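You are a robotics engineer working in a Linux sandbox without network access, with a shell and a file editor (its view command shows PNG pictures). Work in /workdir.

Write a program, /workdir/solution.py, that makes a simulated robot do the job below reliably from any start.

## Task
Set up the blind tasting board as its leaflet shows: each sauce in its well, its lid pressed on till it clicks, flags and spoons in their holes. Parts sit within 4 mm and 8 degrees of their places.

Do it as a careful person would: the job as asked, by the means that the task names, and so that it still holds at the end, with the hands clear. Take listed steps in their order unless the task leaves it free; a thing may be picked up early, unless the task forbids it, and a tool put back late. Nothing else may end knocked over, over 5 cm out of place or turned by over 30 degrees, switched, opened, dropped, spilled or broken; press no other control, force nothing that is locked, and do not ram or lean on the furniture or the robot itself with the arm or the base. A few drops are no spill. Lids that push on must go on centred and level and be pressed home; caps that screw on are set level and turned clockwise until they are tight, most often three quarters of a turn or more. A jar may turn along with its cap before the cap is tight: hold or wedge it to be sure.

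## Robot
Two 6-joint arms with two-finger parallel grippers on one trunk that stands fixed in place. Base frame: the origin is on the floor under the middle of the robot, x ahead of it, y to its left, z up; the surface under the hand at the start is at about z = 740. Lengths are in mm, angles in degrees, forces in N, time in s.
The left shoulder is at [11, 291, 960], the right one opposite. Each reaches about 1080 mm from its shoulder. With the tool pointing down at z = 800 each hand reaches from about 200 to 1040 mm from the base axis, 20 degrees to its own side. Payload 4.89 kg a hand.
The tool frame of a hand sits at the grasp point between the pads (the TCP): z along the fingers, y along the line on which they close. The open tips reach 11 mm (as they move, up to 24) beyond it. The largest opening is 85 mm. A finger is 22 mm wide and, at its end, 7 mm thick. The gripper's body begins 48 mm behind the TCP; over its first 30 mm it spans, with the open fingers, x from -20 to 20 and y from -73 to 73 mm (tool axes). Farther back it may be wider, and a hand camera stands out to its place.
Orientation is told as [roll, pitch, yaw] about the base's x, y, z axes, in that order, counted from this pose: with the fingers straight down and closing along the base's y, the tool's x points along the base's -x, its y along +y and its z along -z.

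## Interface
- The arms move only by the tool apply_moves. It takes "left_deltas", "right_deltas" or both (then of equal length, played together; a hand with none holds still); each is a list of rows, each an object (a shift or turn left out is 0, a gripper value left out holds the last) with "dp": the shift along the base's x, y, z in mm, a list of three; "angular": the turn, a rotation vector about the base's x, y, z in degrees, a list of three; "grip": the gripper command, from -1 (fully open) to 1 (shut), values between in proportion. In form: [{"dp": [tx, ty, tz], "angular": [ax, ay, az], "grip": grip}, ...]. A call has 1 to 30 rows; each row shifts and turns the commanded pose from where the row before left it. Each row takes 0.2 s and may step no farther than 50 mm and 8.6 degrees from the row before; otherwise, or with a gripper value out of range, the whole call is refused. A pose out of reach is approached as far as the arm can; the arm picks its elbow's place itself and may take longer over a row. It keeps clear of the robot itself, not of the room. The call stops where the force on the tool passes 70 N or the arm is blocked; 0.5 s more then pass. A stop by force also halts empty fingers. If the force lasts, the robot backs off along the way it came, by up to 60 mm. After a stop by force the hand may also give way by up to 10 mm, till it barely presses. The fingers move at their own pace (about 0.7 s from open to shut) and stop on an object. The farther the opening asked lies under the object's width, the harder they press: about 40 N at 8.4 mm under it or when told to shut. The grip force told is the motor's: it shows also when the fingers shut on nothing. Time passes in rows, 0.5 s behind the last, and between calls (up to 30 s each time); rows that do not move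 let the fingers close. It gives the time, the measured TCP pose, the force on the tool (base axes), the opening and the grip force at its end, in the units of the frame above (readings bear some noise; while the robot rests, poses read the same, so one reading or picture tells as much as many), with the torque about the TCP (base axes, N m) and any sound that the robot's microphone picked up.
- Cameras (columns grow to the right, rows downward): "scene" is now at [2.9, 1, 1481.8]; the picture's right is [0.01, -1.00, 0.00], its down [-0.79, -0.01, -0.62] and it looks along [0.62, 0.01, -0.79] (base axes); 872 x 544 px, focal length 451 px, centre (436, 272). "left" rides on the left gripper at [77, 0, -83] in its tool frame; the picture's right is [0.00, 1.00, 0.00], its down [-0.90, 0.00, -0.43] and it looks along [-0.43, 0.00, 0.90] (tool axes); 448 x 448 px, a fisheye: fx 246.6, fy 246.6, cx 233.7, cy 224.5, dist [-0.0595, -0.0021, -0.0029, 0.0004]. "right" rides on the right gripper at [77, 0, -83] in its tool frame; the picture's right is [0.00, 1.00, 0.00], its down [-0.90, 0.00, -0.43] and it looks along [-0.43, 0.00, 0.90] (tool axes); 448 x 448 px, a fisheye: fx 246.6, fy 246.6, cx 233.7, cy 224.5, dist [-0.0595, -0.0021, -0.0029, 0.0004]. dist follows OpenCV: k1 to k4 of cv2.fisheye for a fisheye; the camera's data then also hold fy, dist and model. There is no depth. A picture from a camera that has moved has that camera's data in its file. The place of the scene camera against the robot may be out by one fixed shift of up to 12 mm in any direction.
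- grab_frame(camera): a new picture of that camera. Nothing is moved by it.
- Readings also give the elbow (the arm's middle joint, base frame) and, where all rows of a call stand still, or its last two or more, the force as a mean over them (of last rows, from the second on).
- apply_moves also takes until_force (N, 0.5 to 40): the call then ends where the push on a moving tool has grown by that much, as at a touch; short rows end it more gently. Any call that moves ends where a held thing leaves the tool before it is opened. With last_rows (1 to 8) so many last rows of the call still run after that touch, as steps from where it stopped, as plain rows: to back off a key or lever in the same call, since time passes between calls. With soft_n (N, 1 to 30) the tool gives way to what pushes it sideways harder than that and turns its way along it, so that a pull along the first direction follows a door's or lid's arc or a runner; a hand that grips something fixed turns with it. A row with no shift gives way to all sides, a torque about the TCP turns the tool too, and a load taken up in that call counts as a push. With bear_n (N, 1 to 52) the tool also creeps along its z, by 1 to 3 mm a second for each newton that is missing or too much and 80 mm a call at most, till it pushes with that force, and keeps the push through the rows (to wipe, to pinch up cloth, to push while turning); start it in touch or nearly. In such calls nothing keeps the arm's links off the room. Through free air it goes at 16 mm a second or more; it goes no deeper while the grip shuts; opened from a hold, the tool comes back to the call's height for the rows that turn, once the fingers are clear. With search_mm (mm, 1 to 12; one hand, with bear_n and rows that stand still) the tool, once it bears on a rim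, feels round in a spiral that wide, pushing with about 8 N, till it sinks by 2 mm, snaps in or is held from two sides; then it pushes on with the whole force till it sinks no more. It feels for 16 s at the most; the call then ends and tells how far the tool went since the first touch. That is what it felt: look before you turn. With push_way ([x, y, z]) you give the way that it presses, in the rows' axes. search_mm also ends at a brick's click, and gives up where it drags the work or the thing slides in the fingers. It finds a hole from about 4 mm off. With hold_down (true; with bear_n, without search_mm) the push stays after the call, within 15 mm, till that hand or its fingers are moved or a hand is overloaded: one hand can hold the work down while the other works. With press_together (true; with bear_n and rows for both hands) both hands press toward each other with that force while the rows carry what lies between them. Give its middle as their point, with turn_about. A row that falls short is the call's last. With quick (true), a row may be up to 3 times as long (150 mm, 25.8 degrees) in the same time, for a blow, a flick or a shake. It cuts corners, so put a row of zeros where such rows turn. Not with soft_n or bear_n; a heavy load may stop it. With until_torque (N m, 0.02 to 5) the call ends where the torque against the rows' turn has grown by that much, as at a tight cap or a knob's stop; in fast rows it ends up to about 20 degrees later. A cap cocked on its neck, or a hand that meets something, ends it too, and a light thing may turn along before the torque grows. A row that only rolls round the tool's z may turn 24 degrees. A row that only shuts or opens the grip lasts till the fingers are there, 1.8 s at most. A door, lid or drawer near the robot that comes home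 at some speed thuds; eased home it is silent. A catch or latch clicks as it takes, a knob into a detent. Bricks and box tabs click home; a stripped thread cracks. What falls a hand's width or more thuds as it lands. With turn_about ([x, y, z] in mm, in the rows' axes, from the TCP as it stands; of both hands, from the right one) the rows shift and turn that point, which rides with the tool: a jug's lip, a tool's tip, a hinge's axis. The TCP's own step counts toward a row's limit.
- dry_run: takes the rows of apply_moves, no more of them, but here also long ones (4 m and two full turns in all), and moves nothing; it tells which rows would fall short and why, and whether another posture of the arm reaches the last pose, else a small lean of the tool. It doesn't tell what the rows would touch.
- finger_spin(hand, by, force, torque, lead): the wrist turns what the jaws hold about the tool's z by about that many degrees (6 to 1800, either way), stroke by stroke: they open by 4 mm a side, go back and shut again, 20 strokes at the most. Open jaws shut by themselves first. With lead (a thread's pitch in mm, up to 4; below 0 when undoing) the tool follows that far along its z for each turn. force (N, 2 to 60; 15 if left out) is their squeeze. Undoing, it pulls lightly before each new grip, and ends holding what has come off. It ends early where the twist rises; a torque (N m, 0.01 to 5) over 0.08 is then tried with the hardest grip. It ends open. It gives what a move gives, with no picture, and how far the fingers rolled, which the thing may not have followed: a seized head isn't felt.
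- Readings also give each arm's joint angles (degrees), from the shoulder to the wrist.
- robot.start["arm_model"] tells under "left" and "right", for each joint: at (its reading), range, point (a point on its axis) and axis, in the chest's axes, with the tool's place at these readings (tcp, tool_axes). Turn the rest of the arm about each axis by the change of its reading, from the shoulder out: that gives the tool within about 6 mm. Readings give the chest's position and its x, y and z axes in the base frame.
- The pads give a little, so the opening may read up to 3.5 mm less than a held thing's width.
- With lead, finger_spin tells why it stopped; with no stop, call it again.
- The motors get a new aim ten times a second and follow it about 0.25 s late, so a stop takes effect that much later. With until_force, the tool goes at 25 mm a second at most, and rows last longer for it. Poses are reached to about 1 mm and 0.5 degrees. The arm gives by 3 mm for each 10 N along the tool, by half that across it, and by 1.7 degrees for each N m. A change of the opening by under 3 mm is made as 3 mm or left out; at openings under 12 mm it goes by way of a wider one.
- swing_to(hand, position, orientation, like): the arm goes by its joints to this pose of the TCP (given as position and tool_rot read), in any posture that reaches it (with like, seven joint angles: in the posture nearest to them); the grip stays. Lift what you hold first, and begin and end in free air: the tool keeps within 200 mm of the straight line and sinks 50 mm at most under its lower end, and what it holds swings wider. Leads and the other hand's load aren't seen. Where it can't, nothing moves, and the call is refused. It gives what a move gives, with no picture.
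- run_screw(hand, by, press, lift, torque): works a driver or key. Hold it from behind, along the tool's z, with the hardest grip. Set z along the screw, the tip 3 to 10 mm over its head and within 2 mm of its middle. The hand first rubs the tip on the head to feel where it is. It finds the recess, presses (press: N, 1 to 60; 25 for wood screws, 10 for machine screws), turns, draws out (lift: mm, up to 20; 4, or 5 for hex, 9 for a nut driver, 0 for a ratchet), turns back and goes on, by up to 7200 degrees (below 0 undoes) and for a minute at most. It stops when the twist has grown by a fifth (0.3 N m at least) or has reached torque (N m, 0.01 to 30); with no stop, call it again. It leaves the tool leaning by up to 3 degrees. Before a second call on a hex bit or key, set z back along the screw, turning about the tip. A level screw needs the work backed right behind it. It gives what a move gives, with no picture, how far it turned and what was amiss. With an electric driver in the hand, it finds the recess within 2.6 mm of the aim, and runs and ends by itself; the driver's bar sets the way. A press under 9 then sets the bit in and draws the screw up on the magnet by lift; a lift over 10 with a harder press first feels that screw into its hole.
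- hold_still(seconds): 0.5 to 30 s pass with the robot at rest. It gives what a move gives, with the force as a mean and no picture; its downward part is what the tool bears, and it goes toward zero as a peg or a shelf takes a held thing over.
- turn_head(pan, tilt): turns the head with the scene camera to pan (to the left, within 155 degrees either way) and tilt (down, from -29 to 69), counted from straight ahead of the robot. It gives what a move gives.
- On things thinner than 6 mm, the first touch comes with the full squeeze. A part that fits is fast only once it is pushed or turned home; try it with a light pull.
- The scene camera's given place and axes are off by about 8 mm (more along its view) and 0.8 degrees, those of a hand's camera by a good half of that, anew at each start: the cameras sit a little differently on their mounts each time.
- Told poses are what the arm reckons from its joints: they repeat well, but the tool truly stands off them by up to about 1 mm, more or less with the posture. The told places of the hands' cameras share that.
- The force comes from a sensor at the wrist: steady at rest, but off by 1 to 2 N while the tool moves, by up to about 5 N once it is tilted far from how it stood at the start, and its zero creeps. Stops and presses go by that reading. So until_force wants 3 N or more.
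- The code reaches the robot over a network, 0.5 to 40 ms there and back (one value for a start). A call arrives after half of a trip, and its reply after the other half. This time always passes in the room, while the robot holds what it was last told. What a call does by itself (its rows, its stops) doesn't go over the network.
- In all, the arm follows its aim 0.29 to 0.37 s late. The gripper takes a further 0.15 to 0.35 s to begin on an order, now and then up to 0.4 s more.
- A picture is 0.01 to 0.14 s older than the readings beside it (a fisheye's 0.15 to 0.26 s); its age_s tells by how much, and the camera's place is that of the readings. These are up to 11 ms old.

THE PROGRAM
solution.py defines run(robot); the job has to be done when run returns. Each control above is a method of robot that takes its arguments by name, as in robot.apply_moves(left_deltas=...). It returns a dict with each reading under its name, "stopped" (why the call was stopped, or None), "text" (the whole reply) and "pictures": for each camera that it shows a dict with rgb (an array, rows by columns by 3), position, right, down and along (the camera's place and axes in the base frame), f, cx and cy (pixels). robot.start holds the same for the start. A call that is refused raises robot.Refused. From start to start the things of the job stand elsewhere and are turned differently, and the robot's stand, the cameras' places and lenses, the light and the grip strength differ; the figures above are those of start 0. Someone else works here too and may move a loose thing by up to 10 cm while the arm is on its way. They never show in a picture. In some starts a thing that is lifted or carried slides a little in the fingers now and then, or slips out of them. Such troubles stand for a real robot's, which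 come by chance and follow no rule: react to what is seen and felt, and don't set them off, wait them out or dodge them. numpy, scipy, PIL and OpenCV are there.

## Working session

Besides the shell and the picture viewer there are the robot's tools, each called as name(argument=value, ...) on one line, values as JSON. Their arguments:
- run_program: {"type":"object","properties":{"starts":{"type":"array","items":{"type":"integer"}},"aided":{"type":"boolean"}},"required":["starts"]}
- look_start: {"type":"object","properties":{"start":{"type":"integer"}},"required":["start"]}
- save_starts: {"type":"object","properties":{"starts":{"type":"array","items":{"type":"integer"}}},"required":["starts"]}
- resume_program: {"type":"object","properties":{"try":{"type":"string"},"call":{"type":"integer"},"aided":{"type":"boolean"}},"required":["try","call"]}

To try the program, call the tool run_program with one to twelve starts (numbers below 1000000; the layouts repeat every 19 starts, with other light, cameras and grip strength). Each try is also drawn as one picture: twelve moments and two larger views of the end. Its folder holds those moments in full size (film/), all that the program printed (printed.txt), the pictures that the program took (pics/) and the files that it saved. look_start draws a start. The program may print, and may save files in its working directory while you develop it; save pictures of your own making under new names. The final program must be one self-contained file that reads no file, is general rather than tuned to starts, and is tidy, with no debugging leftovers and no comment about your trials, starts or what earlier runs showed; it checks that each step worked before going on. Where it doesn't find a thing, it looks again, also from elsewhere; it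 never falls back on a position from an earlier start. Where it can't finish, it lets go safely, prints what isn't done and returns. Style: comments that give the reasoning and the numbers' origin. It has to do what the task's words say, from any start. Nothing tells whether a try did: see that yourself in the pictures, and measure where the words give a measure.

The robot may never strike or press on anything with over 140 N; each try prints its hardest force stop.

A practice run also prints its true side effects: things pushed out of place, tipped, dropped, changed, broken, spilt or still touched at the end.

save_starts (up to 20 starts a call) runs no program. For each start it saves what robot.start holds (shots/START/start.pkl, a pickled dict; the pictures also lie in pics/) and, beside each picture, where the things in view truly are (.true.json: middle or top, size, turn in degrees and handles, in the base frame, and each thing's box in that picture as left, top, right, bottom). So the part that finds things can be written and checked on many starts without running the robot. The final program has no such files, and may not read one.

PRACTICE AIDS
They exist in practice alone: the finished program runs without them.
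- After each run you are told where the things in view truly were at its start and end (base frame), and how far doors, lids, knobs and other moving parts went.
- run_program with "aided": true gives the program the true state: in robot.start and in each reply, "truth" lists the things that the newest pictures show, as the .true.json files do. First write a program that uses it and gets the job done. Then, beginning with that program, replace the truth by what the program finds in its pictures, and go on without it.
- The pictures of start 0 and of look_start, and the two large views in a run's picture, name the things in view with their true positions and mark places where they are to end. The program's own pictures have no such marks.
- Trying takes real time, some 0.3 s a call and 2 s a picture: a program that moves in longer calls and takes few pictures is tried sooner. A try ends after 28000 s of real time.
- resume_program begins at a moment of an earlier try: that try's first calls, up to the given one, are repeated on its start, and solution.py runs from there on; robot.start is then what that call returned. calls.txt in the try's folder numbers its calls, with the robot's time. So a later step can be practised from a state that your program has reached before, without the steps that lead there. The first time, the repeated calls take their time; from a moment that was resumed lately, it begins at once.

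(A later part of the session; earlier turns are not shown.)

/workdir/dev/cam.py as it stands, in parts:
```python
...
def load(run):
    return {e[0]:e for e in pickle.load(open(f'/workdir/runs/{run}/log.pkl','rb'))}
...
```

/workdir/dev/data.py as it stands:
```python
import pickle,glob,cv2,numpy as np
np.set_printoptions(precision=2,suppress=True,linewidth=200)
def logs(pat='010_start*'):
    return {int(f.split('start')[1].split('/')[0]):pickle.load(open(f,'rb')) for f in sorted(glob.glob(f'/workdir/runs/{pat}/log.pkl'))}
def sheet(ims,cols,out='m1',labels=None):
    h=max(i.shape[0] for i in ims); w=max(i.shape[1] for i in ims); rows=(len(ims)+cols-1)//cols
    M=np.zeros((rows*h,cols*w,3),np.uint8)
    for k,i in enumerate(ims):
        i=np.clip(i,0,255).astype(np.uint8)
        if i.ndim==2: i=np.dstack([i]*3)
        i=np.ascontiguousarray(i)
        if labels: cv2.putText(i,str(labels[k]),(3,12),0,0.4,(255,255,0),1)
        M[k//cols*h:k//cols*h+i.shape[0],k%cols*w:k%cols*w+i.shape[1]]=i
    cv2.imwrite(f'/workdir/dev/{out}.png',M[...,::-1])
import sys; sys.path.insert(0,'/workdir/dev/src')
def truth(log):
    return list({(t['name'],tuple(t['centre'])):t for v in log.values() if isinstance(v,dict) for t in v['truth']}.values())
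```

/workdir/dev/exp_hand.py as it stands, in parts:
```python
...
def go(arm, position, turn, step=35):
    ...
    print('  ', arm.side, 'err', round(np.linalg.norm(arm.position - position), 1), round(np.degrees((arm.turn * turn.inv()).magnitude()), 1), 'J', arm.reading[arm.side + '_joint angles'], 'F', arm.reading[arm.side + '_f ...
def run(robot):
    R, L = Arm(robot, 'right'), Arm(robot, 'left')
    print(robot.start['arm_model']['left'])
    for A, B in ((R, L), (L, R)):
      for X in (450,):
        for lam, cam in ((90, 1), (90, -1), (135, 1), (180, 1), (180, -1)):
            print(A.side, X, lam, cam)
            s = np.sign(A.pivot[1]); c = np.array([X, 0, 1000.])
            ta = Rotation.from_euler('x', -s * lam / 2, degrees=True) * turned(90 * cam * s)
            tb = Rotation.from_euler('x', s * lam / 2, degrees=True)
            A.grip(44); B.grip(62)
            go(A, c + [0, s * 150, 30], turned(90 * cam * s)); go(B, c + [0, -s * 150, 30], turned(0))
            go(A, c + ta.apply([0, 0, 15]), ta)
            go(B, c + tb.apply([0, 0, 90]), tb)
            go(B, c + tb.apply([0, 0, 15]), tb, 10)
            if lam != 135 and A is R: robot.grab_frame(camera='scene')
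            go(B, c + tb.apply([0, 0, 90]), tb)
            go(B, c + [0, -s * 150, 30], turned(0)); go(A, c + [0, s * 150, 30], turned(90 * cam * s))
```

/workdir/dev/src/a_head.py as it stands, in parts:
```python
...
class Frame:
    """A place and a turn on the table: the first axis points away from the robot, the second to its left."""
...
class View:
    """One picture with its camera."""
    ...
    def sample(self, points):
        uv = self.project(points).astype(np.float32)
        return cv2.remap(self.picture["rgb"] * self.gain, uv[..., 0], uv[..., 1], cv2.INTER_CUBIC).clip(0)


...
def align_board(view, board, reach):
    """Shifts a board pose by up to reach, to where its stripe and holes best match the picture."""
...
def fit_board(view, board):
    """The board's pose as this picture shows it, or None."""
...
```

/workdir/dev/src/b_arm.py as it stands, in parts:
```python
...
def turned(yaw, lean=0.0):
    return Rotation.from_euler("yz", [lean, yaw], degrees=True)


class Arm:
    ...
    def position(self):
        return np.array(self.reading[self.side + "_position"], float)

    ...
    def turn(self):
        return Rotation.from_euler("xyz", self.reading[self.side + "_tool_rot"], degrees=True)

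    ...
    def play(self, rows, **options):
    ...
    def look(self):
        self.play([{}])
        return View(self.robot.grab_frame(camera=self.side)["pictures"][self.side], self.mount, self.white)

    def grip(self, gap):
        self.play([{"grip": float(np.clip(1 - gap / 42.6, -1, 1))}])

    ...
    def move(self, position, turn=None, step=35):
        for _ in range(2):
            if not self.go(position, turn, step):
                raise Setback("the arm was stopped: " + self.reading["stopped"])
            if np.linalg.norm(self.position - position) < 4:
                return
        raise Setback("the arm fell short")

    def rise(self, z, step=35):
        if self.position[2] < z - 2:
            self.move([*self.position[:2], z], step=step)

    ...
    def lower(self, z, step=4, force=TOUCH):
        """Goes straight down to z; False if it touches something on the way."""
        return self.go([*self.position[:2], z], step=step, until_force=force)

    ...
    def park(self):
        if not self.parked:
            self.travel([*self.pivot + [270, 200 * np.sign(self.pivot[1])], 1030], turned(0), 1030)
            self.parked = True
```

View /workdir/dev/m1.png

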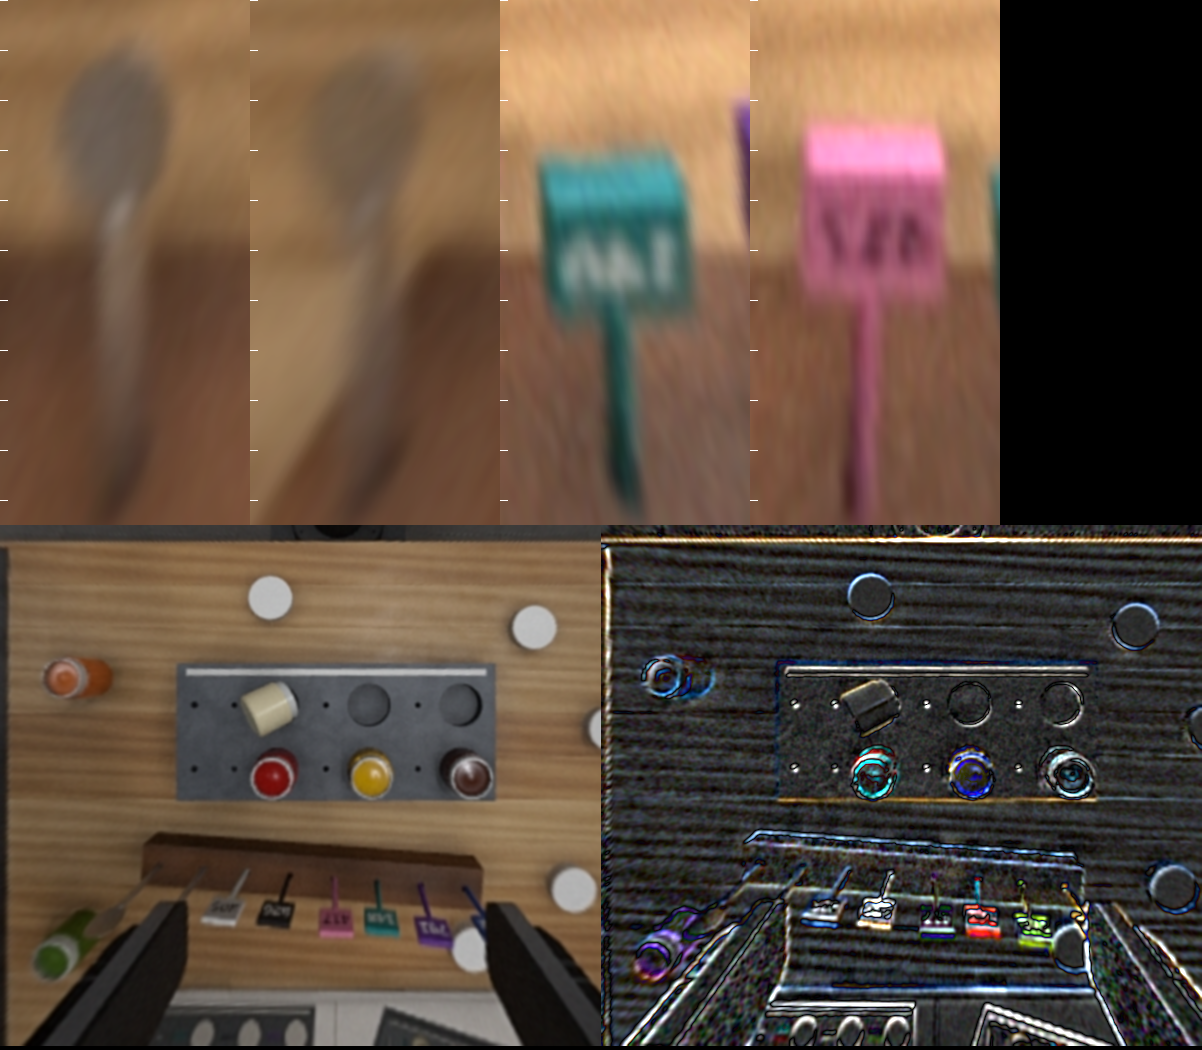

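```bash
cd /workdir/dev; python - <<'E'
from data import *
exec(''.join(open('/workdir/dev/src/'+f).read() for f in ('a_head.py','b_arm.py','c_round.py','d_rack.py')))
L=pickle.load(open('/workdir/runs/011_start0/log.pkl','rb'))
E=[e for e in L if 'lookouts' in e['tag']]
for e in sorted(E,key=lambda e:(e['side'],round(e['pos'][0]/20),round(e['pos'][1]/20))):
    v=View(e['pic'],e['mount'],e['white']); b=fit_board(v,align_board(v,Frame(552,38,0),5))
    if b: print(e['n'],e['side'],e['pos'],e['rot'],'age',e['pic'].get('age_s'),'board',b.xy-[552,38],round(b.yaw,2),'mean',e['pic']['rgb'][60:260,60:400].mean().round(1))
E
```

```text
191 left [ 492.8  147.8 1000.3] [0.2 0.3 0.1] age 0.212 board [-0.34 -0.27] 0.0 mean 109.3
248 left [ 492.4  148.  1000.3] [0.2 0.  0.1] age 0.203 board [-0.11 -0.43] 0.02 mean 98.5
340 left [ 492.   147.8 1000. ] [ 0.1 -0.1  0. ] age 0.226 board [-0.17 -0.32] -0.02 mean 104.3
312 left [ 562.     8.  1000.1] [-0.   0.3  0.1] age 0.223 board [-0.09  0.34] -0.01 mean 100.1
199 left [562.9 267.8 999.3] [-0.3 -0.1  0.1] age 0.227 board [ 0.05 -0.37] -0.03 mean 108.0
256 left [562.3 267.2 999.4] [0.  0.1 0. ] age 0.227 board [-0.2   0.19] -0.01 mean 103.7
360 left [ 562.1  267.6 1000.5] [-0.3  0.1  0. ] age 0.203 board [0.21 0.39] 0.0 mean 100.6
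187 left [ 640.9  168.4 1000.6] [-0.2 -0.1  0.1] age 0.203 board [-0.09 -0.04] 0.02 mean 94.2
244 left [641.5 168.2 999.4] [0.2 0.  0.1] age 0.204 board [-0.08  0.04] 0.04 mean 96.5
301 left [641.9 168.5 999.9] [ 0.3 -0.2  0.1] age 0.214 board [-0.04 -0.01] 0.05 mean 106.2
344 left [642.  167.7 999.8] [ 0.1 -0.1  0. ] age 0.211 board [-0.25  0.14] 0.03 mean 95.6
195 left [ 721.8  268.  1000.5] [ 0.2 -0.1  0.1] age 0.208 board [0.23 0.43] 0.14 mean 100.8
252 left [ 722.   268.5 1000.4] [-0.3 -0.2 -0.4] age 0.229 board [0.28 0.39] 0.13 mean 94.1
364 left [722.4 268.3 999.4] [ 0.3 -0.1  0. ] age 0.232 board [0.54 0.61] 0.17 mean 94.3
155 right [ 492.1 -122.6 1000.4] [-0.2  0.2 -0.1] age 0.19 board [0.24 0.16] -0.02 mean 104.5
230 right [ 491.7 -121.4  999.8] [ 0.2 -0.3  0.3] age 0.201 board [ 0.25 -0.05] -0.03 mean 101.2
287 right [ 492.2 -122.5  999.4] [0.  0.  0.2] age 0.202 board [-0.14  0.08] -0.05 mean 103.7
322 right [ 491.8 -122.6 1000.5] [0.1 0.2 0.2] age 0.201 board [ 0.01 -0.03] -0.04 mean 103.6
143 right [ 561.8 -241.7  999.6] [ 0.2 -0.  -0.1] age 0.192 board [0.14 0.16] -0.0 mean 100.2
218 right [ 562.1 -242.6  999.9] [-0.1  0.2 -0.2] age 0.208 board [-0.14 -0.09] -0.03 mean 105.0
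275 right [ 561.5 -242.   999.7] [ 0.3  0.2 -0.2] age 0.213 board [-0.04 -0.26] -0.04 mean 106.6
334 right [ 562.  -241.4 1000.1] [ 0.  -0.1  0.2] age 0.201 board [-0.05  0.26] -0.03 mean 90.6
159 right [561.4   9.  999.3] [-0.  -0.2 -0.1] age 0.217 board [-0.32  0.69] -0.01 mean 93.0
234 right [ 562.9    8.  1000.1] [ 0.1  0.2 -0.2] age 0.21 board [-1.73  0.16] -0.02 mean 101.6
291 right [561.6   8.2 999.9] [-0.2  0.1 -0.3] age 0.201 board [ 0.06 -0.02] -0.04 mean 104.9
139 right [ 641.1 -341.9 1000.4] [ 0.2 -0.  -0.1] age 0.194 board [0.22 0.28] -0.03 mean 93.7
214 right [ 641.5 -342.1 1000. ] [-0.1 -0.2 -0.2] age 0.203 board [-0.09  0.28] 0.0 mean 98.8
271 right [ 642.3 -342.4  999.4] [-0.2 -0.2  0.3] age 0.221 board [ 0.19 -0.02] -0.03 mean 89.9
354 right [ 642.1 -342.   999.8] [ 0.1 -0.1  0.2] age 0.217 board [0.16 0.35] -0.02 mean 93.3
147 right [ 641.7 -141.8  999.9] [-0.3 -0.   0.4] age 0.219 board [0.16 0.03] -0.02 mean 94.5
222 right [ 642.1 -141.7 1000.1] [0.1 0.  0.3] age 0.217 board [-0.02  0.08] -0.02 mean 95.3
279 right [ 642.1 -141.7 1000. ] [ 0.1 -0.1 -0.3] age 0.191 board [0.36 0.08] -0.05 mean 87.7
318 right [ 642.  -142.1  998.9] [ 0.1 -0.2 -0.3] age 0.209 board [ 0.17 -0.11] 0.01 mean 97.1
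135 right [ 722.  -241.4  999.6] [-0.3 -0.1 -0.2] age 0.209 board [0.33 0.27] -0.02 mean 99.6
210 right [ 722.3 -242.1  999.7] [-0.1 -0.1  0.3] age 0.189 board [ 0.25 -0.07] -0.03 mean 88.3
267 right [ 722.7 -242.2 1001.9] [ 0.1 -0.  -0.2] age 0.189 board [0.27 0.32] -0.03 mean 91.9
350 right [ 721.1 -242.6  999.8] [ 0.1 -0.1  0.2] age 0.192 board [0.48 0.21] -0.03 mean 101.7
151 right [721.4 -51.3 999.8] [ 0.2 -0.  -0.1] age 0.191 board [0.5  0.33] -0.01 mean 99.5
226 right [722.  -52.5 999.8] [-0.1  0.2 -0.2] age 0.192 board [0.36 0.31] -0.01 mean 90.4
283 right [ 722.3  -52.1 1000.4] [0.  0.  0.2] age 0.199 board [0.23 0.13] 0.0 mean 95.6
326 right [722.  -51.7 999.7] [-0.1 -0.   0.2] age 0.203 board [0.22 0.2 ] -0.01 mean 99.8
23 right [ 720.1  -49.4 1000.1] [0.1 0.2 0.2] age 0.192 board [0.19 0.24] -0.03 mean 106.2
163 right [ 721.4   67.9 1000. ] [-0.  -0.2 -0.1] age 0.192 board [0.32 0.68] 0.02 mean 101.3
238 right [ 722.    68.1 1000.1] [-0.  -0.2 -0.2] age 0.198 board [0.28 0.58] 0.01 mean 99.9
295 right [ 722.7   67.6 1000.1] [ 0.2 -0.2  0.3] age 0.206 board [0.32 0.4 ] -0.03 mean 95.1
330 right [721.6  68.  999.6] [-0.1  0.  -0.3] age 0.198 board [0.45 0.58] -0.03 mean 99.0
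```

```bash
cd /workdir/dev; python - <<'E'
s=open('exp_hand.py').read()
s=s[:s.index('def run(robot)')]+'''
import pickle, time
def run(robot):
    R, L = Arm(robot, 'right'), Arm(robot, 'left')
    np.set_printoptions(precision=2, suppress=True, linewidth=200)
    L.park()
    go(R, np.array([420, -380, 900.]), turned(0))
    def show(t): print(t, R.reading['clock'], R.reading['right_position'], R.reading['right_tool_rot'])
    for k in range(6): R.play([{}]); show('row')
    for k in range(4): R.reading = robot.hold_still(seconds=0.5); show('hold')
    for k in range(4):
        R.play([{'dp': [0, 0, -2]}]); show('down')
        time.sleep(0.6); r = robot.grab_frame(camera='right'); print('   grab', r.get('clock'), r.get('right_position'), r.get('right_tool_rot'))
    for k in range(5): R.play([{'dp': [0, 0, -2]}] * 3, until_force=3.5); show('soft')
    for gap in (0, 18, 36, 44, 60, 85):
        R.grip(gap); R.move([330, -330, 775]); R.lower(745, step=1); print('gap', gap, R.gap, 'touch', R.position[2] - 740, R.lift_force); R.move([330, -330, 790])
    R.rise(1000)
    pics = []
    go(R, np.array([520, -100, 900.]), turned(0, -90) * turned(0))
    for gap in (18, 60):
        R.grip(gap)
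        go(L, np.array([560, -100, 1060.]), turned(0)); L.grip(85)
        pics.append((gap, R.position, R.turn.as_rotvec(), L.look().picture))
    pickle.dump(pics, open('hand.pkl', 'wb'))
    L.park(); go(R, np.array([450, -150, 1030.]), turned(0))
    for A, B in ((R, L),):
      for skew in (25, -25):
        for lam, cam in ((180, 1), (180, -1)):
            print(A.side, skew, lam, cam)
            s = np.sign(A.pivot[1]); c = np.array([450, 0, 1000.])
            ta = turned(skew) * Rotation.from_euler('x', -s * lam / 2, degrees=True) * turned(90 * cam * s)
            tb = turned(skew) * Rotation.from_euler('x', s * lam / 2, degrees=True)
            A.grip(44); B.grip(62)
            go(A, c + [0, s * 150, 30], turned(90 * cam * s)); go(B, c + [0, -s * 150, 30], turned(0))
            go(A, c + ta.apply([0, 0, 15]), ta)
            go(B, c + tb.apply([0, 0, 90]), tb)
            go(B, c + tb.apply([0, 0, 15]), tb, 10)
            go(B, c + tb.apply([0, 0, 90]), tb)
            go(B, c + [0, -s * 150, 30], turned(0)); go(A, c + [0, s * 150, 30], turned(90 * cam * s))
'''
open('exp_hand2.py','w').write(s)
E
cat src/a_head.py src/b_arm.py exp_hand2.py > ../solution.py
```

```text
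(no output)
```

run_program(starts=[0])

```text
start 0: the program ran to its end; ended at 214 s after 104 calls; force stops 0; side effects: none; picture: runs/014_start0/film.png
truly, at the start (base frame, mm): barbecue sauce sample middle [428.0, -156.0, 760.0], turned -122.0 degrees; pink flag middle [696.0, 5.0, 786.0], turned -94.0 degrees; mustard sample middle [775.0, -54.0, 760.0], turned -137.0 degrees; blue flag middle [703.0, 136.0, 786.0], turned -94.0 degrees; ketchup sample middle [423.0, -246.0, 760.0], turned -168.0 degrees; white flag middle [688.0, -87.0, 786.0], turned -94.0 degrees; relish sample middle [764.0, -266.0, 760.0], turned 95.0 degrees; purple flag middle [704.0, 89.0, 786.0], turned -94.0 degrees; burger sauce sample middle [493.0, -257.0, 760.0], turned 111.0 degrees; black flag middle [691.0, -43.0, 786.0], turned -94.0 degrees; mayonnaise sample middle [616.0, -267.0, 760.0], turned 169.0 degrees; teal flag middle [697.0, 45.0, 786.0], turned -94.0 degrees; tasting spoon middle [685.0, -129.0, 798.0], turned -94.0 degrees; tasting spoon middle [682.0, -173.0, 798.0], turned -94.0 degrees; sample lid middle [715.0, 254.0, 746.0], turned -80.0 degrees; sample lid middle [409.0, -65.0, 746.0], turned -96.0 degrees
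truly, at the end (base frame, mm): barbecue sauce sample middle [428.0, -156.0, 760.0], turned -122.0 degrees; pink flag middle [696.0, 5.0, 786.0], turned -94.0 degrees; mustard sample middle [775.0, -54.0, 760.0], turned -137.0 degrees; blue flag middle [703.0, 136.0, 786.0], turned -94.0 degrees; ketchup sample middle [423.0, -246.0, 760.0], turned -168.0 degrees; white flag middle [688.0, -87.0, 786.0], turned -94.0 degrees; relish sample middle [764.0, -266.0, 760.0], turned 95.0 degrees; purple flag middle [704.0, 89.0, 786.0], turned -94.0 degrees; burger sauce sample middle [493.0, -257.0, 760.0], turned 111.0 degrees; black flag middle [691.0, -43.0, 786.0], turned -94.0 degrees; mayonnaise sample middle [616.0, -267.0, 760.0], turned 169.0 degrees; teal flag middle [697.0, 45.0, 786.0], turned -94.0 degrees; tasting spoon middle [685.0, -129.0, 798.0], turned -94.0 degrees; tasting spoon middle [682.0, -173.0, 798.0], turned -94.0 degrees; sample lid middle [715.0, 254.0, 746.0], turned -80.0 degrees; sample lid middle [409.0, -65.0, 746.0], turned -96.0 degrees
eft err 0.5 0.3 J [-3.4, 38.6, 0.0, 144.9, 273.0, 21.8, 89.4] F [0.7, -4.3, 1.8] None
   left err 0.9 0.2 J [18.1, -2.8, 0.0, 109.5, 106.6, 89.8, 18.0] F [-0.2, -0.1, -0.1] None
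   right err 1.3 0.4 J [18.1, -2.7, 0.0, 109.3, 106.3, 89.9, 108.3] F [0.5, 0.7, -0.5] None
right 25 180 -1
   right err 1.3 0.3 J [18.3, -2.8, 0.0, 109.3, 106.3, 90.2, -71.7] F [0.0, 0.1, -0.4] None
   left err 0.5 0.2 J [18.2, -2.8, 0.0, 109.5, 106.7, 89.8, 18.1] F [0.3, 0.2, -0.6] None
   right err 0.8 1.5 J [6.0, 26.8, 0.0, 99.8, 40.6, 18.5, -175.6] F [-2.4, -1.0, -3.3] None
   left err 0.4 0.4 J [-3.4, 38.4, 0.0, 145.1, 272.6, 21.7, 89.4] F [0.5, -4.1, 2.0] None
   left err 0.8 0.2 J [10.1, 39.1, 0.0, 134.7, 263.7, 35.0, 89.8] F [0.3, -4.2, 1.7] None
   left err 1.1 0.1 J [-3.3, 38.7, 0.0, 144.7, 273.2, 21.7, 89.7] F [0.6, -4.8, 2.0] None
   left err 0.3 0.0 J [18.3, -2.8, 0.0, 109.5, 106.7, 90.0, 18.3] F [-0.4, -0.3, -0.2] None
   right err 0.9 1.6 J [17.5, -3.2, 0.0, 109.9, 107.0, 88.5, -73.1] F [-0.1, 0.2, -0.3] None
right -25 180 1
   right err 0.9 0.2 J [18.3, -2.8, 0.0, 109.5, 106.6, 89.9, 108.2] F [-0.1, 0.4, 0.1] None
   left err 0.3 0.1 J [18.3, -2.8, 0.0, 109.5, 106.8, 90.0, 18.3] F [0.1, 0.2, -0.1] None
   right err 3.5 2.8 J [9.7, 36.4, 0.0, 136.5, 258.3, 34.8, 175.1] F [-2.8, 1.0, -1.0] None
   left err 0.8 0.3 J [-1.6, 29.5, 0.0, 96.5, 35.9, 26.4, -89.8] F [-0.7, -4.0, 0.6] None
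   left err 0.6 0.7 J [6.1, 29.0, 0.0, 97.8, 35.2, 19.4, -91.5] F [-0.6, -3.8, 0.7] None
   left err 0.5 0.2 J [-1.7, 29.3, 0.0, 96.6, 36.2, 26.6, -89.9] F [-0.7, -3.3, 0.2] None
   left err 0.4 0.1 J [18.4, -2.8, 0.0, 109.5, 106.8, 90.1, 18.5] F [0.5, -0.1, 0.4] None
   right err 0.8 0.2 J [18.2, -2.8, 0.0, 109.5, 106.9, 90.1, 108.1] F [0.2, 0.5, -0.4] None
right -25 180 -1
   right err 1.0 0.3 J [18.1, -2.8, 0.0, 109.6, 107.0, 89.9, -71.7] F [0.5, 0.1, -0.1] None
   left err 0.4 0.1 J [18.4, -2.8, 0.0, 109.5, 106.8, 90.0, 18.4] F [0.1, -0.5, -0.1] None
   right err 0.8 0.6 J [10.0, 38.7, 0.0, 135.1, 262.8, 35.0, -0.9] F [-3.8, 1.4, -0.3] None
   left err 1.1 0.4 J [-1.7, 29.3, 0.0, 96.5, 36.4, 26.9, -89.3] F [-0.8, -3.8, 0.8] None
   left err 0.5 0.2 J [6.0, 28.4, 0.0, 98.4, 36.3, 18.9, -90.6] F [-0.4, -3.8, 0.6] None
   left err 0.8 0.2 J [-1.7, 29.5, 0.0, 96.6, 35.7, 26.5, -90.4] F [-0.7, -4.0, 0.5] None
   left err 0.7 0.3 J [18.3, -2.6, 0.0, 109.2, 106.3, 90.1, 18.3] F [0.1, -0.4, -0.2] None
   right err 1.3 0.5 J [18.1, -2.8, 0.0, 109.6, 107.0, 89.5, -71.9] F [0.6, 0.9, -0.2] None
```

```bash
cd /workdir; cut -c1-150 runs/014_start0/printed.txt; cd dev; python - <<'E'
from data import *
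exec(open('/workdir/dev/src/a_head.py').read())
ims=[]
for gap,p,r,pic in pickle.load(open('/workdir/runs/014_start0/hand.pkl','rb')):
    v=View(pic); T=Rotation.from_rotvec(r)
    Z,Y=np.meshgrid(np.arange(110,-40,-0.25),np.arange(-90,90,0.25),indexing='ij')
    P=p+T.apply(np.stack([0*Y+8,Y,Z],-1).reshape(-1,3)).reshape(*Y.shape,3)
    im=255*(v.sample(P)/255)**0.5
    im[::40,::4]=(255,0,0); im[::4,::40]=(255,0,0); im[440,:]=(0,255,0); im[:,360]=(0,255,0); ims.append(im)
sheet(ims,2)
E
```

```text
   right err 0.1 0.2 J [-15.5, -10.4, 0.0, 137.5, 127.2, 89.9, -15.4] F [0.0, 0.2, 0.0] None
row 6.6 [420.2, -380.0, 899.9] [0.0, 0.0, 0.0]
row 7.5 [420.2, -380.0, 899.9] [0.0, 0.0, 0.0]
row 8.2 [420.2, -380.0, 899.9] [0.0, 0.0, 0.0]
row 9.1 [420.2, -380.0, 899.9] [0.0, 0.0, 0.0]
row 9.8 [420.2, -380.0, 899.9] [0.0, 0.0, 0.0]
row 10.7 [420.2, -380.0, 899.9] [0.0, 0.0, 0.0]
hold 11.7 [420.2, -380.0, 899.9] [0.0, 0.0, 0.0]
hold 12.7 [420.2, -380.0, 899.9] [0.0, 0.0, 0.0]
hold 13.7 [420.2, -380.0, 899.9] [0.0, 0.0, 0.0]
hold 14.7 [420.2, -380.0, 899.9] [0.0, 0.0, 0.0]
down 15.5 [420.3, -380.4, 898.0] [0.0, 0.0, 0.0]
   grab None None None
down 16.9 [420.0, -380.3, 895.6] [0.0, 0.0, 0.0]
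   grab None None None
down 18.3 [420.2, -380.3, 894.0] [0.0, 0.0, 0.0]
   grab None None None
down 19.7 [420.2, -380.0, 891.8] [0.0, 0.0, 0.0]
   grab None None None
soft 21.5 [420.1, -380.1, 885.9] [0.0, 0.0, 0.0]
soft 22.8 [420.1, -380.3, 879.6] [0.0, 0.0, 0.0]
soft 23.9 [420.1, -380.1, 874.2] [0.0, 0.0, 0.0]
soft 25.1 [420.3, -380.3, 868.3] [0.0, 0.0, 0.0]
soft 26.4 [420.3, -380.2, 862.0] [0.0, 0.0, 0.0]
gap 0 0.0 touch 4.2000000000000455 0.0
gap 18 18.0 touch 4.399999999999977 0.0
gap 36 36.0 touch 4.899999999999977 0.4
gap 44 44.1 touch 5.0 0.0
gap 60 60.0 touch 4.2999999999999545 0.1
gap 85 84.9 touch 5.0 0.1
   right err 16.2 1.2 J [35.4, 53.5, 0.0, 123.9, 265.9, 125.5, 0.7] F [-2.4, 2.0, 1.5] stopped in row 12 (right hand): the arm was blocked (forearm on
   left err 0.6 0.5 J [35.5, 31.0, 0.0, 62.1, 92.7, 90.3, 35.5] F [-0.1, -0.2, 0.1] None
   left err 0.8 0.2 J [35.3, 30.8, 0.0, 62.5, 93.3, 89.8, 35.3] F [0.0, 0.1, 0.0] None
   right err 0.7 0.1 J [18.3, -2.8, 0.0, 109.5, 106.7, 90.0, 18.4] F [0.4, 0.6, -0.7] None
right 25 180 1
   right err 0.5 0.2 J [18.3, -2.6, 0.0, 109.3, 106.6, 89.9, 108.1] F [0.2, 0.2, -0.1] None
   left err 2.0 0.2 J [18.2, -2.8, 0.0, 109.3, 106.5, 90.2, 18.2] F [-0.1, 0.1, -0.1] None
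   right err 1.4 0.3 J [6.0, 28.2, 0.0, 98.5, 36.9, 18.7, 0.2] F [-2.7, -0.3, -3.6] None
   left err 1.9 0.2 J [-3.1, 38.8, 0.0, 144.7, 273.2, 21.8, 89.6] F [0.6, -4.6, 1.6] None
   left err 1.0 0.3 J [10.3, 39.3, 0.0, 134.6, 264.5, 35.2, 90.6] F [0.9, -4.1, 1.6] None
   left err 0.5 0.3 J [-3.4, 38.6, 0.0, 144.9, 273.0, 21.8, 89.4] F [0.7, -4.3, 1.8] None
   left err 0.9 0.2 J [18.1, -2.8, 0.0, 109.5, 106.6, 89.8, 18.0] F [-0.2, -0.1, -0.1] None
   right err 1.3 0.4 J [18.1, -2.7, 0.0, 109.3, 106.3, 89.9, 108.3] F [0.5, 0.7, -0.5] None
right 25 180 -1
   right err 1.3 0.3 J [18.3, -2.8, 0.0, 109.3, 106.3, 90.2, -71.7] F [0.0, 0.1, -0.4] None
   left err 0.5 0.2 J [18.2, -2.8, 0.0, 109.5, 106.7, 89.8, 18.1] F [0.3, 0.2, -0.6] None
   right err 0.8 1.5 J [6.0, 26.8, 0.0, 99.8, 40.6, 18.5, -175.6] F [-2.4, -1.0, -3.3] None
   left err 0.4 0.4 J [-3.4, 38.4, 0.0, 145.1, 272.6, 21.7, 89.4] F [0.5, -4.1, 2.0] None
   left err 0.8 0.2 J [10.1, 39.1, 0.0, 134.7, 263.7, 35.0, 89.8] F [0.3, -4.2, 1.7] None
   left err 1.1 0.1 J [-3.3, 38.7, 0.0, 144.7, 273.2, 21.7, 89.7] F [0.6, -4.8, 2.0] None
   left err 0.3 0.0 J [18.3, -2.8, 0.0, 109.5, 106.7, 90.0, 18.3] F [-0.4, -0.3, -0.2] None
   right err 0.9 1.6 J [17.5, -3.2, 0.0, 109.9, 107.0, 88.5, -73.1] F [-0.1, 0.2, -0.3] None
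right -25 180 1
   right err 0.9 0.2 J [18.3, -2.8, 0.0, 109.5, 106.6, 89.9, 108.2] F [-0.1, 0.4, 0.1] None
   left err 0.3 0.1 J [18.3, -2.8, 0.0, 109.5, 106.8, 90.0, 18.3] F [0.1, 0.2, -0.1] None
   right err 3.5 2.8 J [9.7, 36.4, 0.0, 136.5, 258.3, 34.8, 175.1] F [-2.8, 1.0, -1.0] None
   left err 0.8 0.3 J [-1.6, 29.5, 0.0, 96.5, 35.9, 26.4, -89.8] F [-0.7, -4.0, 0.6] None
   left err 0.6 0.7 J [6.1, 29.0, 0.0, 97.8, 35.2, 19.4, -91.5] F [-0.6, -3.8, 0.7] None
   left err 0.5 0.2 J [-1.7, 29.3, 0.0, 96.6, 36.2, 26.6, -89.9] F [-0.7, -3.3, 0.2] None
   left err 0.4 0.1 J [18.4, -2.8, 0.0, 109.5, 106.8, 90.1, 18.5] F [0.5, -0.1, 0.4] None
   right err 0.8 0.2 J [18.2, -2.8, 0.0, 109.5, 106.9, 90.1, 108.1] F [0.2, 0.5, -0.4] None
right -25 180 -1
   right err 1.0 0.3 J [18.1, -2.8, 0.0, 109.6, 107.0, 89.9, -71.7] F [0.5, 0.1, -0.1] None
   left err 0.4 0.1 J [18.4, -2.8, 0.0, 109.5, 106.8, 90.0, 18.4] F [0.1, -0.5, -0.1] None
   right err 0.8 0.6 J [10.0, 38.7, 0.0, 135.1, 262.8, 35.0, -0.9] F [-3.8, 1.4, -0.3] None
   left err 1.1 0.4 J [-1.7, 29.3, 0.0, 96.5, 36.4, 26.9, -89.3] F [-0.8, -3.8, 0.8] None
   left err 0.5 0.2 J [6.0, 28.4, 0.0, 98.4, 36.3, 18.9, -90.6] F [-0.4, -3.8, 0.6] None
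   left err 0.8 0.2 J [-1.7, 29.5, 0.0, 96.6, 35.7, 26.5, -90.4] F [-0.7, -4.0, 0.5] None
   left err 0.7 0.3 J [18.3, -2.6, 0.0, 109.2, 106.3, 90.1, 18.3] F [0.1, -0.4, -0.2] None
   right err 1.3 0.5 J [18.1, -2.8, 0.0, 109.6, 107.0, 89.5, -71.9] F [0.6, 0.9, -0.2] None
```

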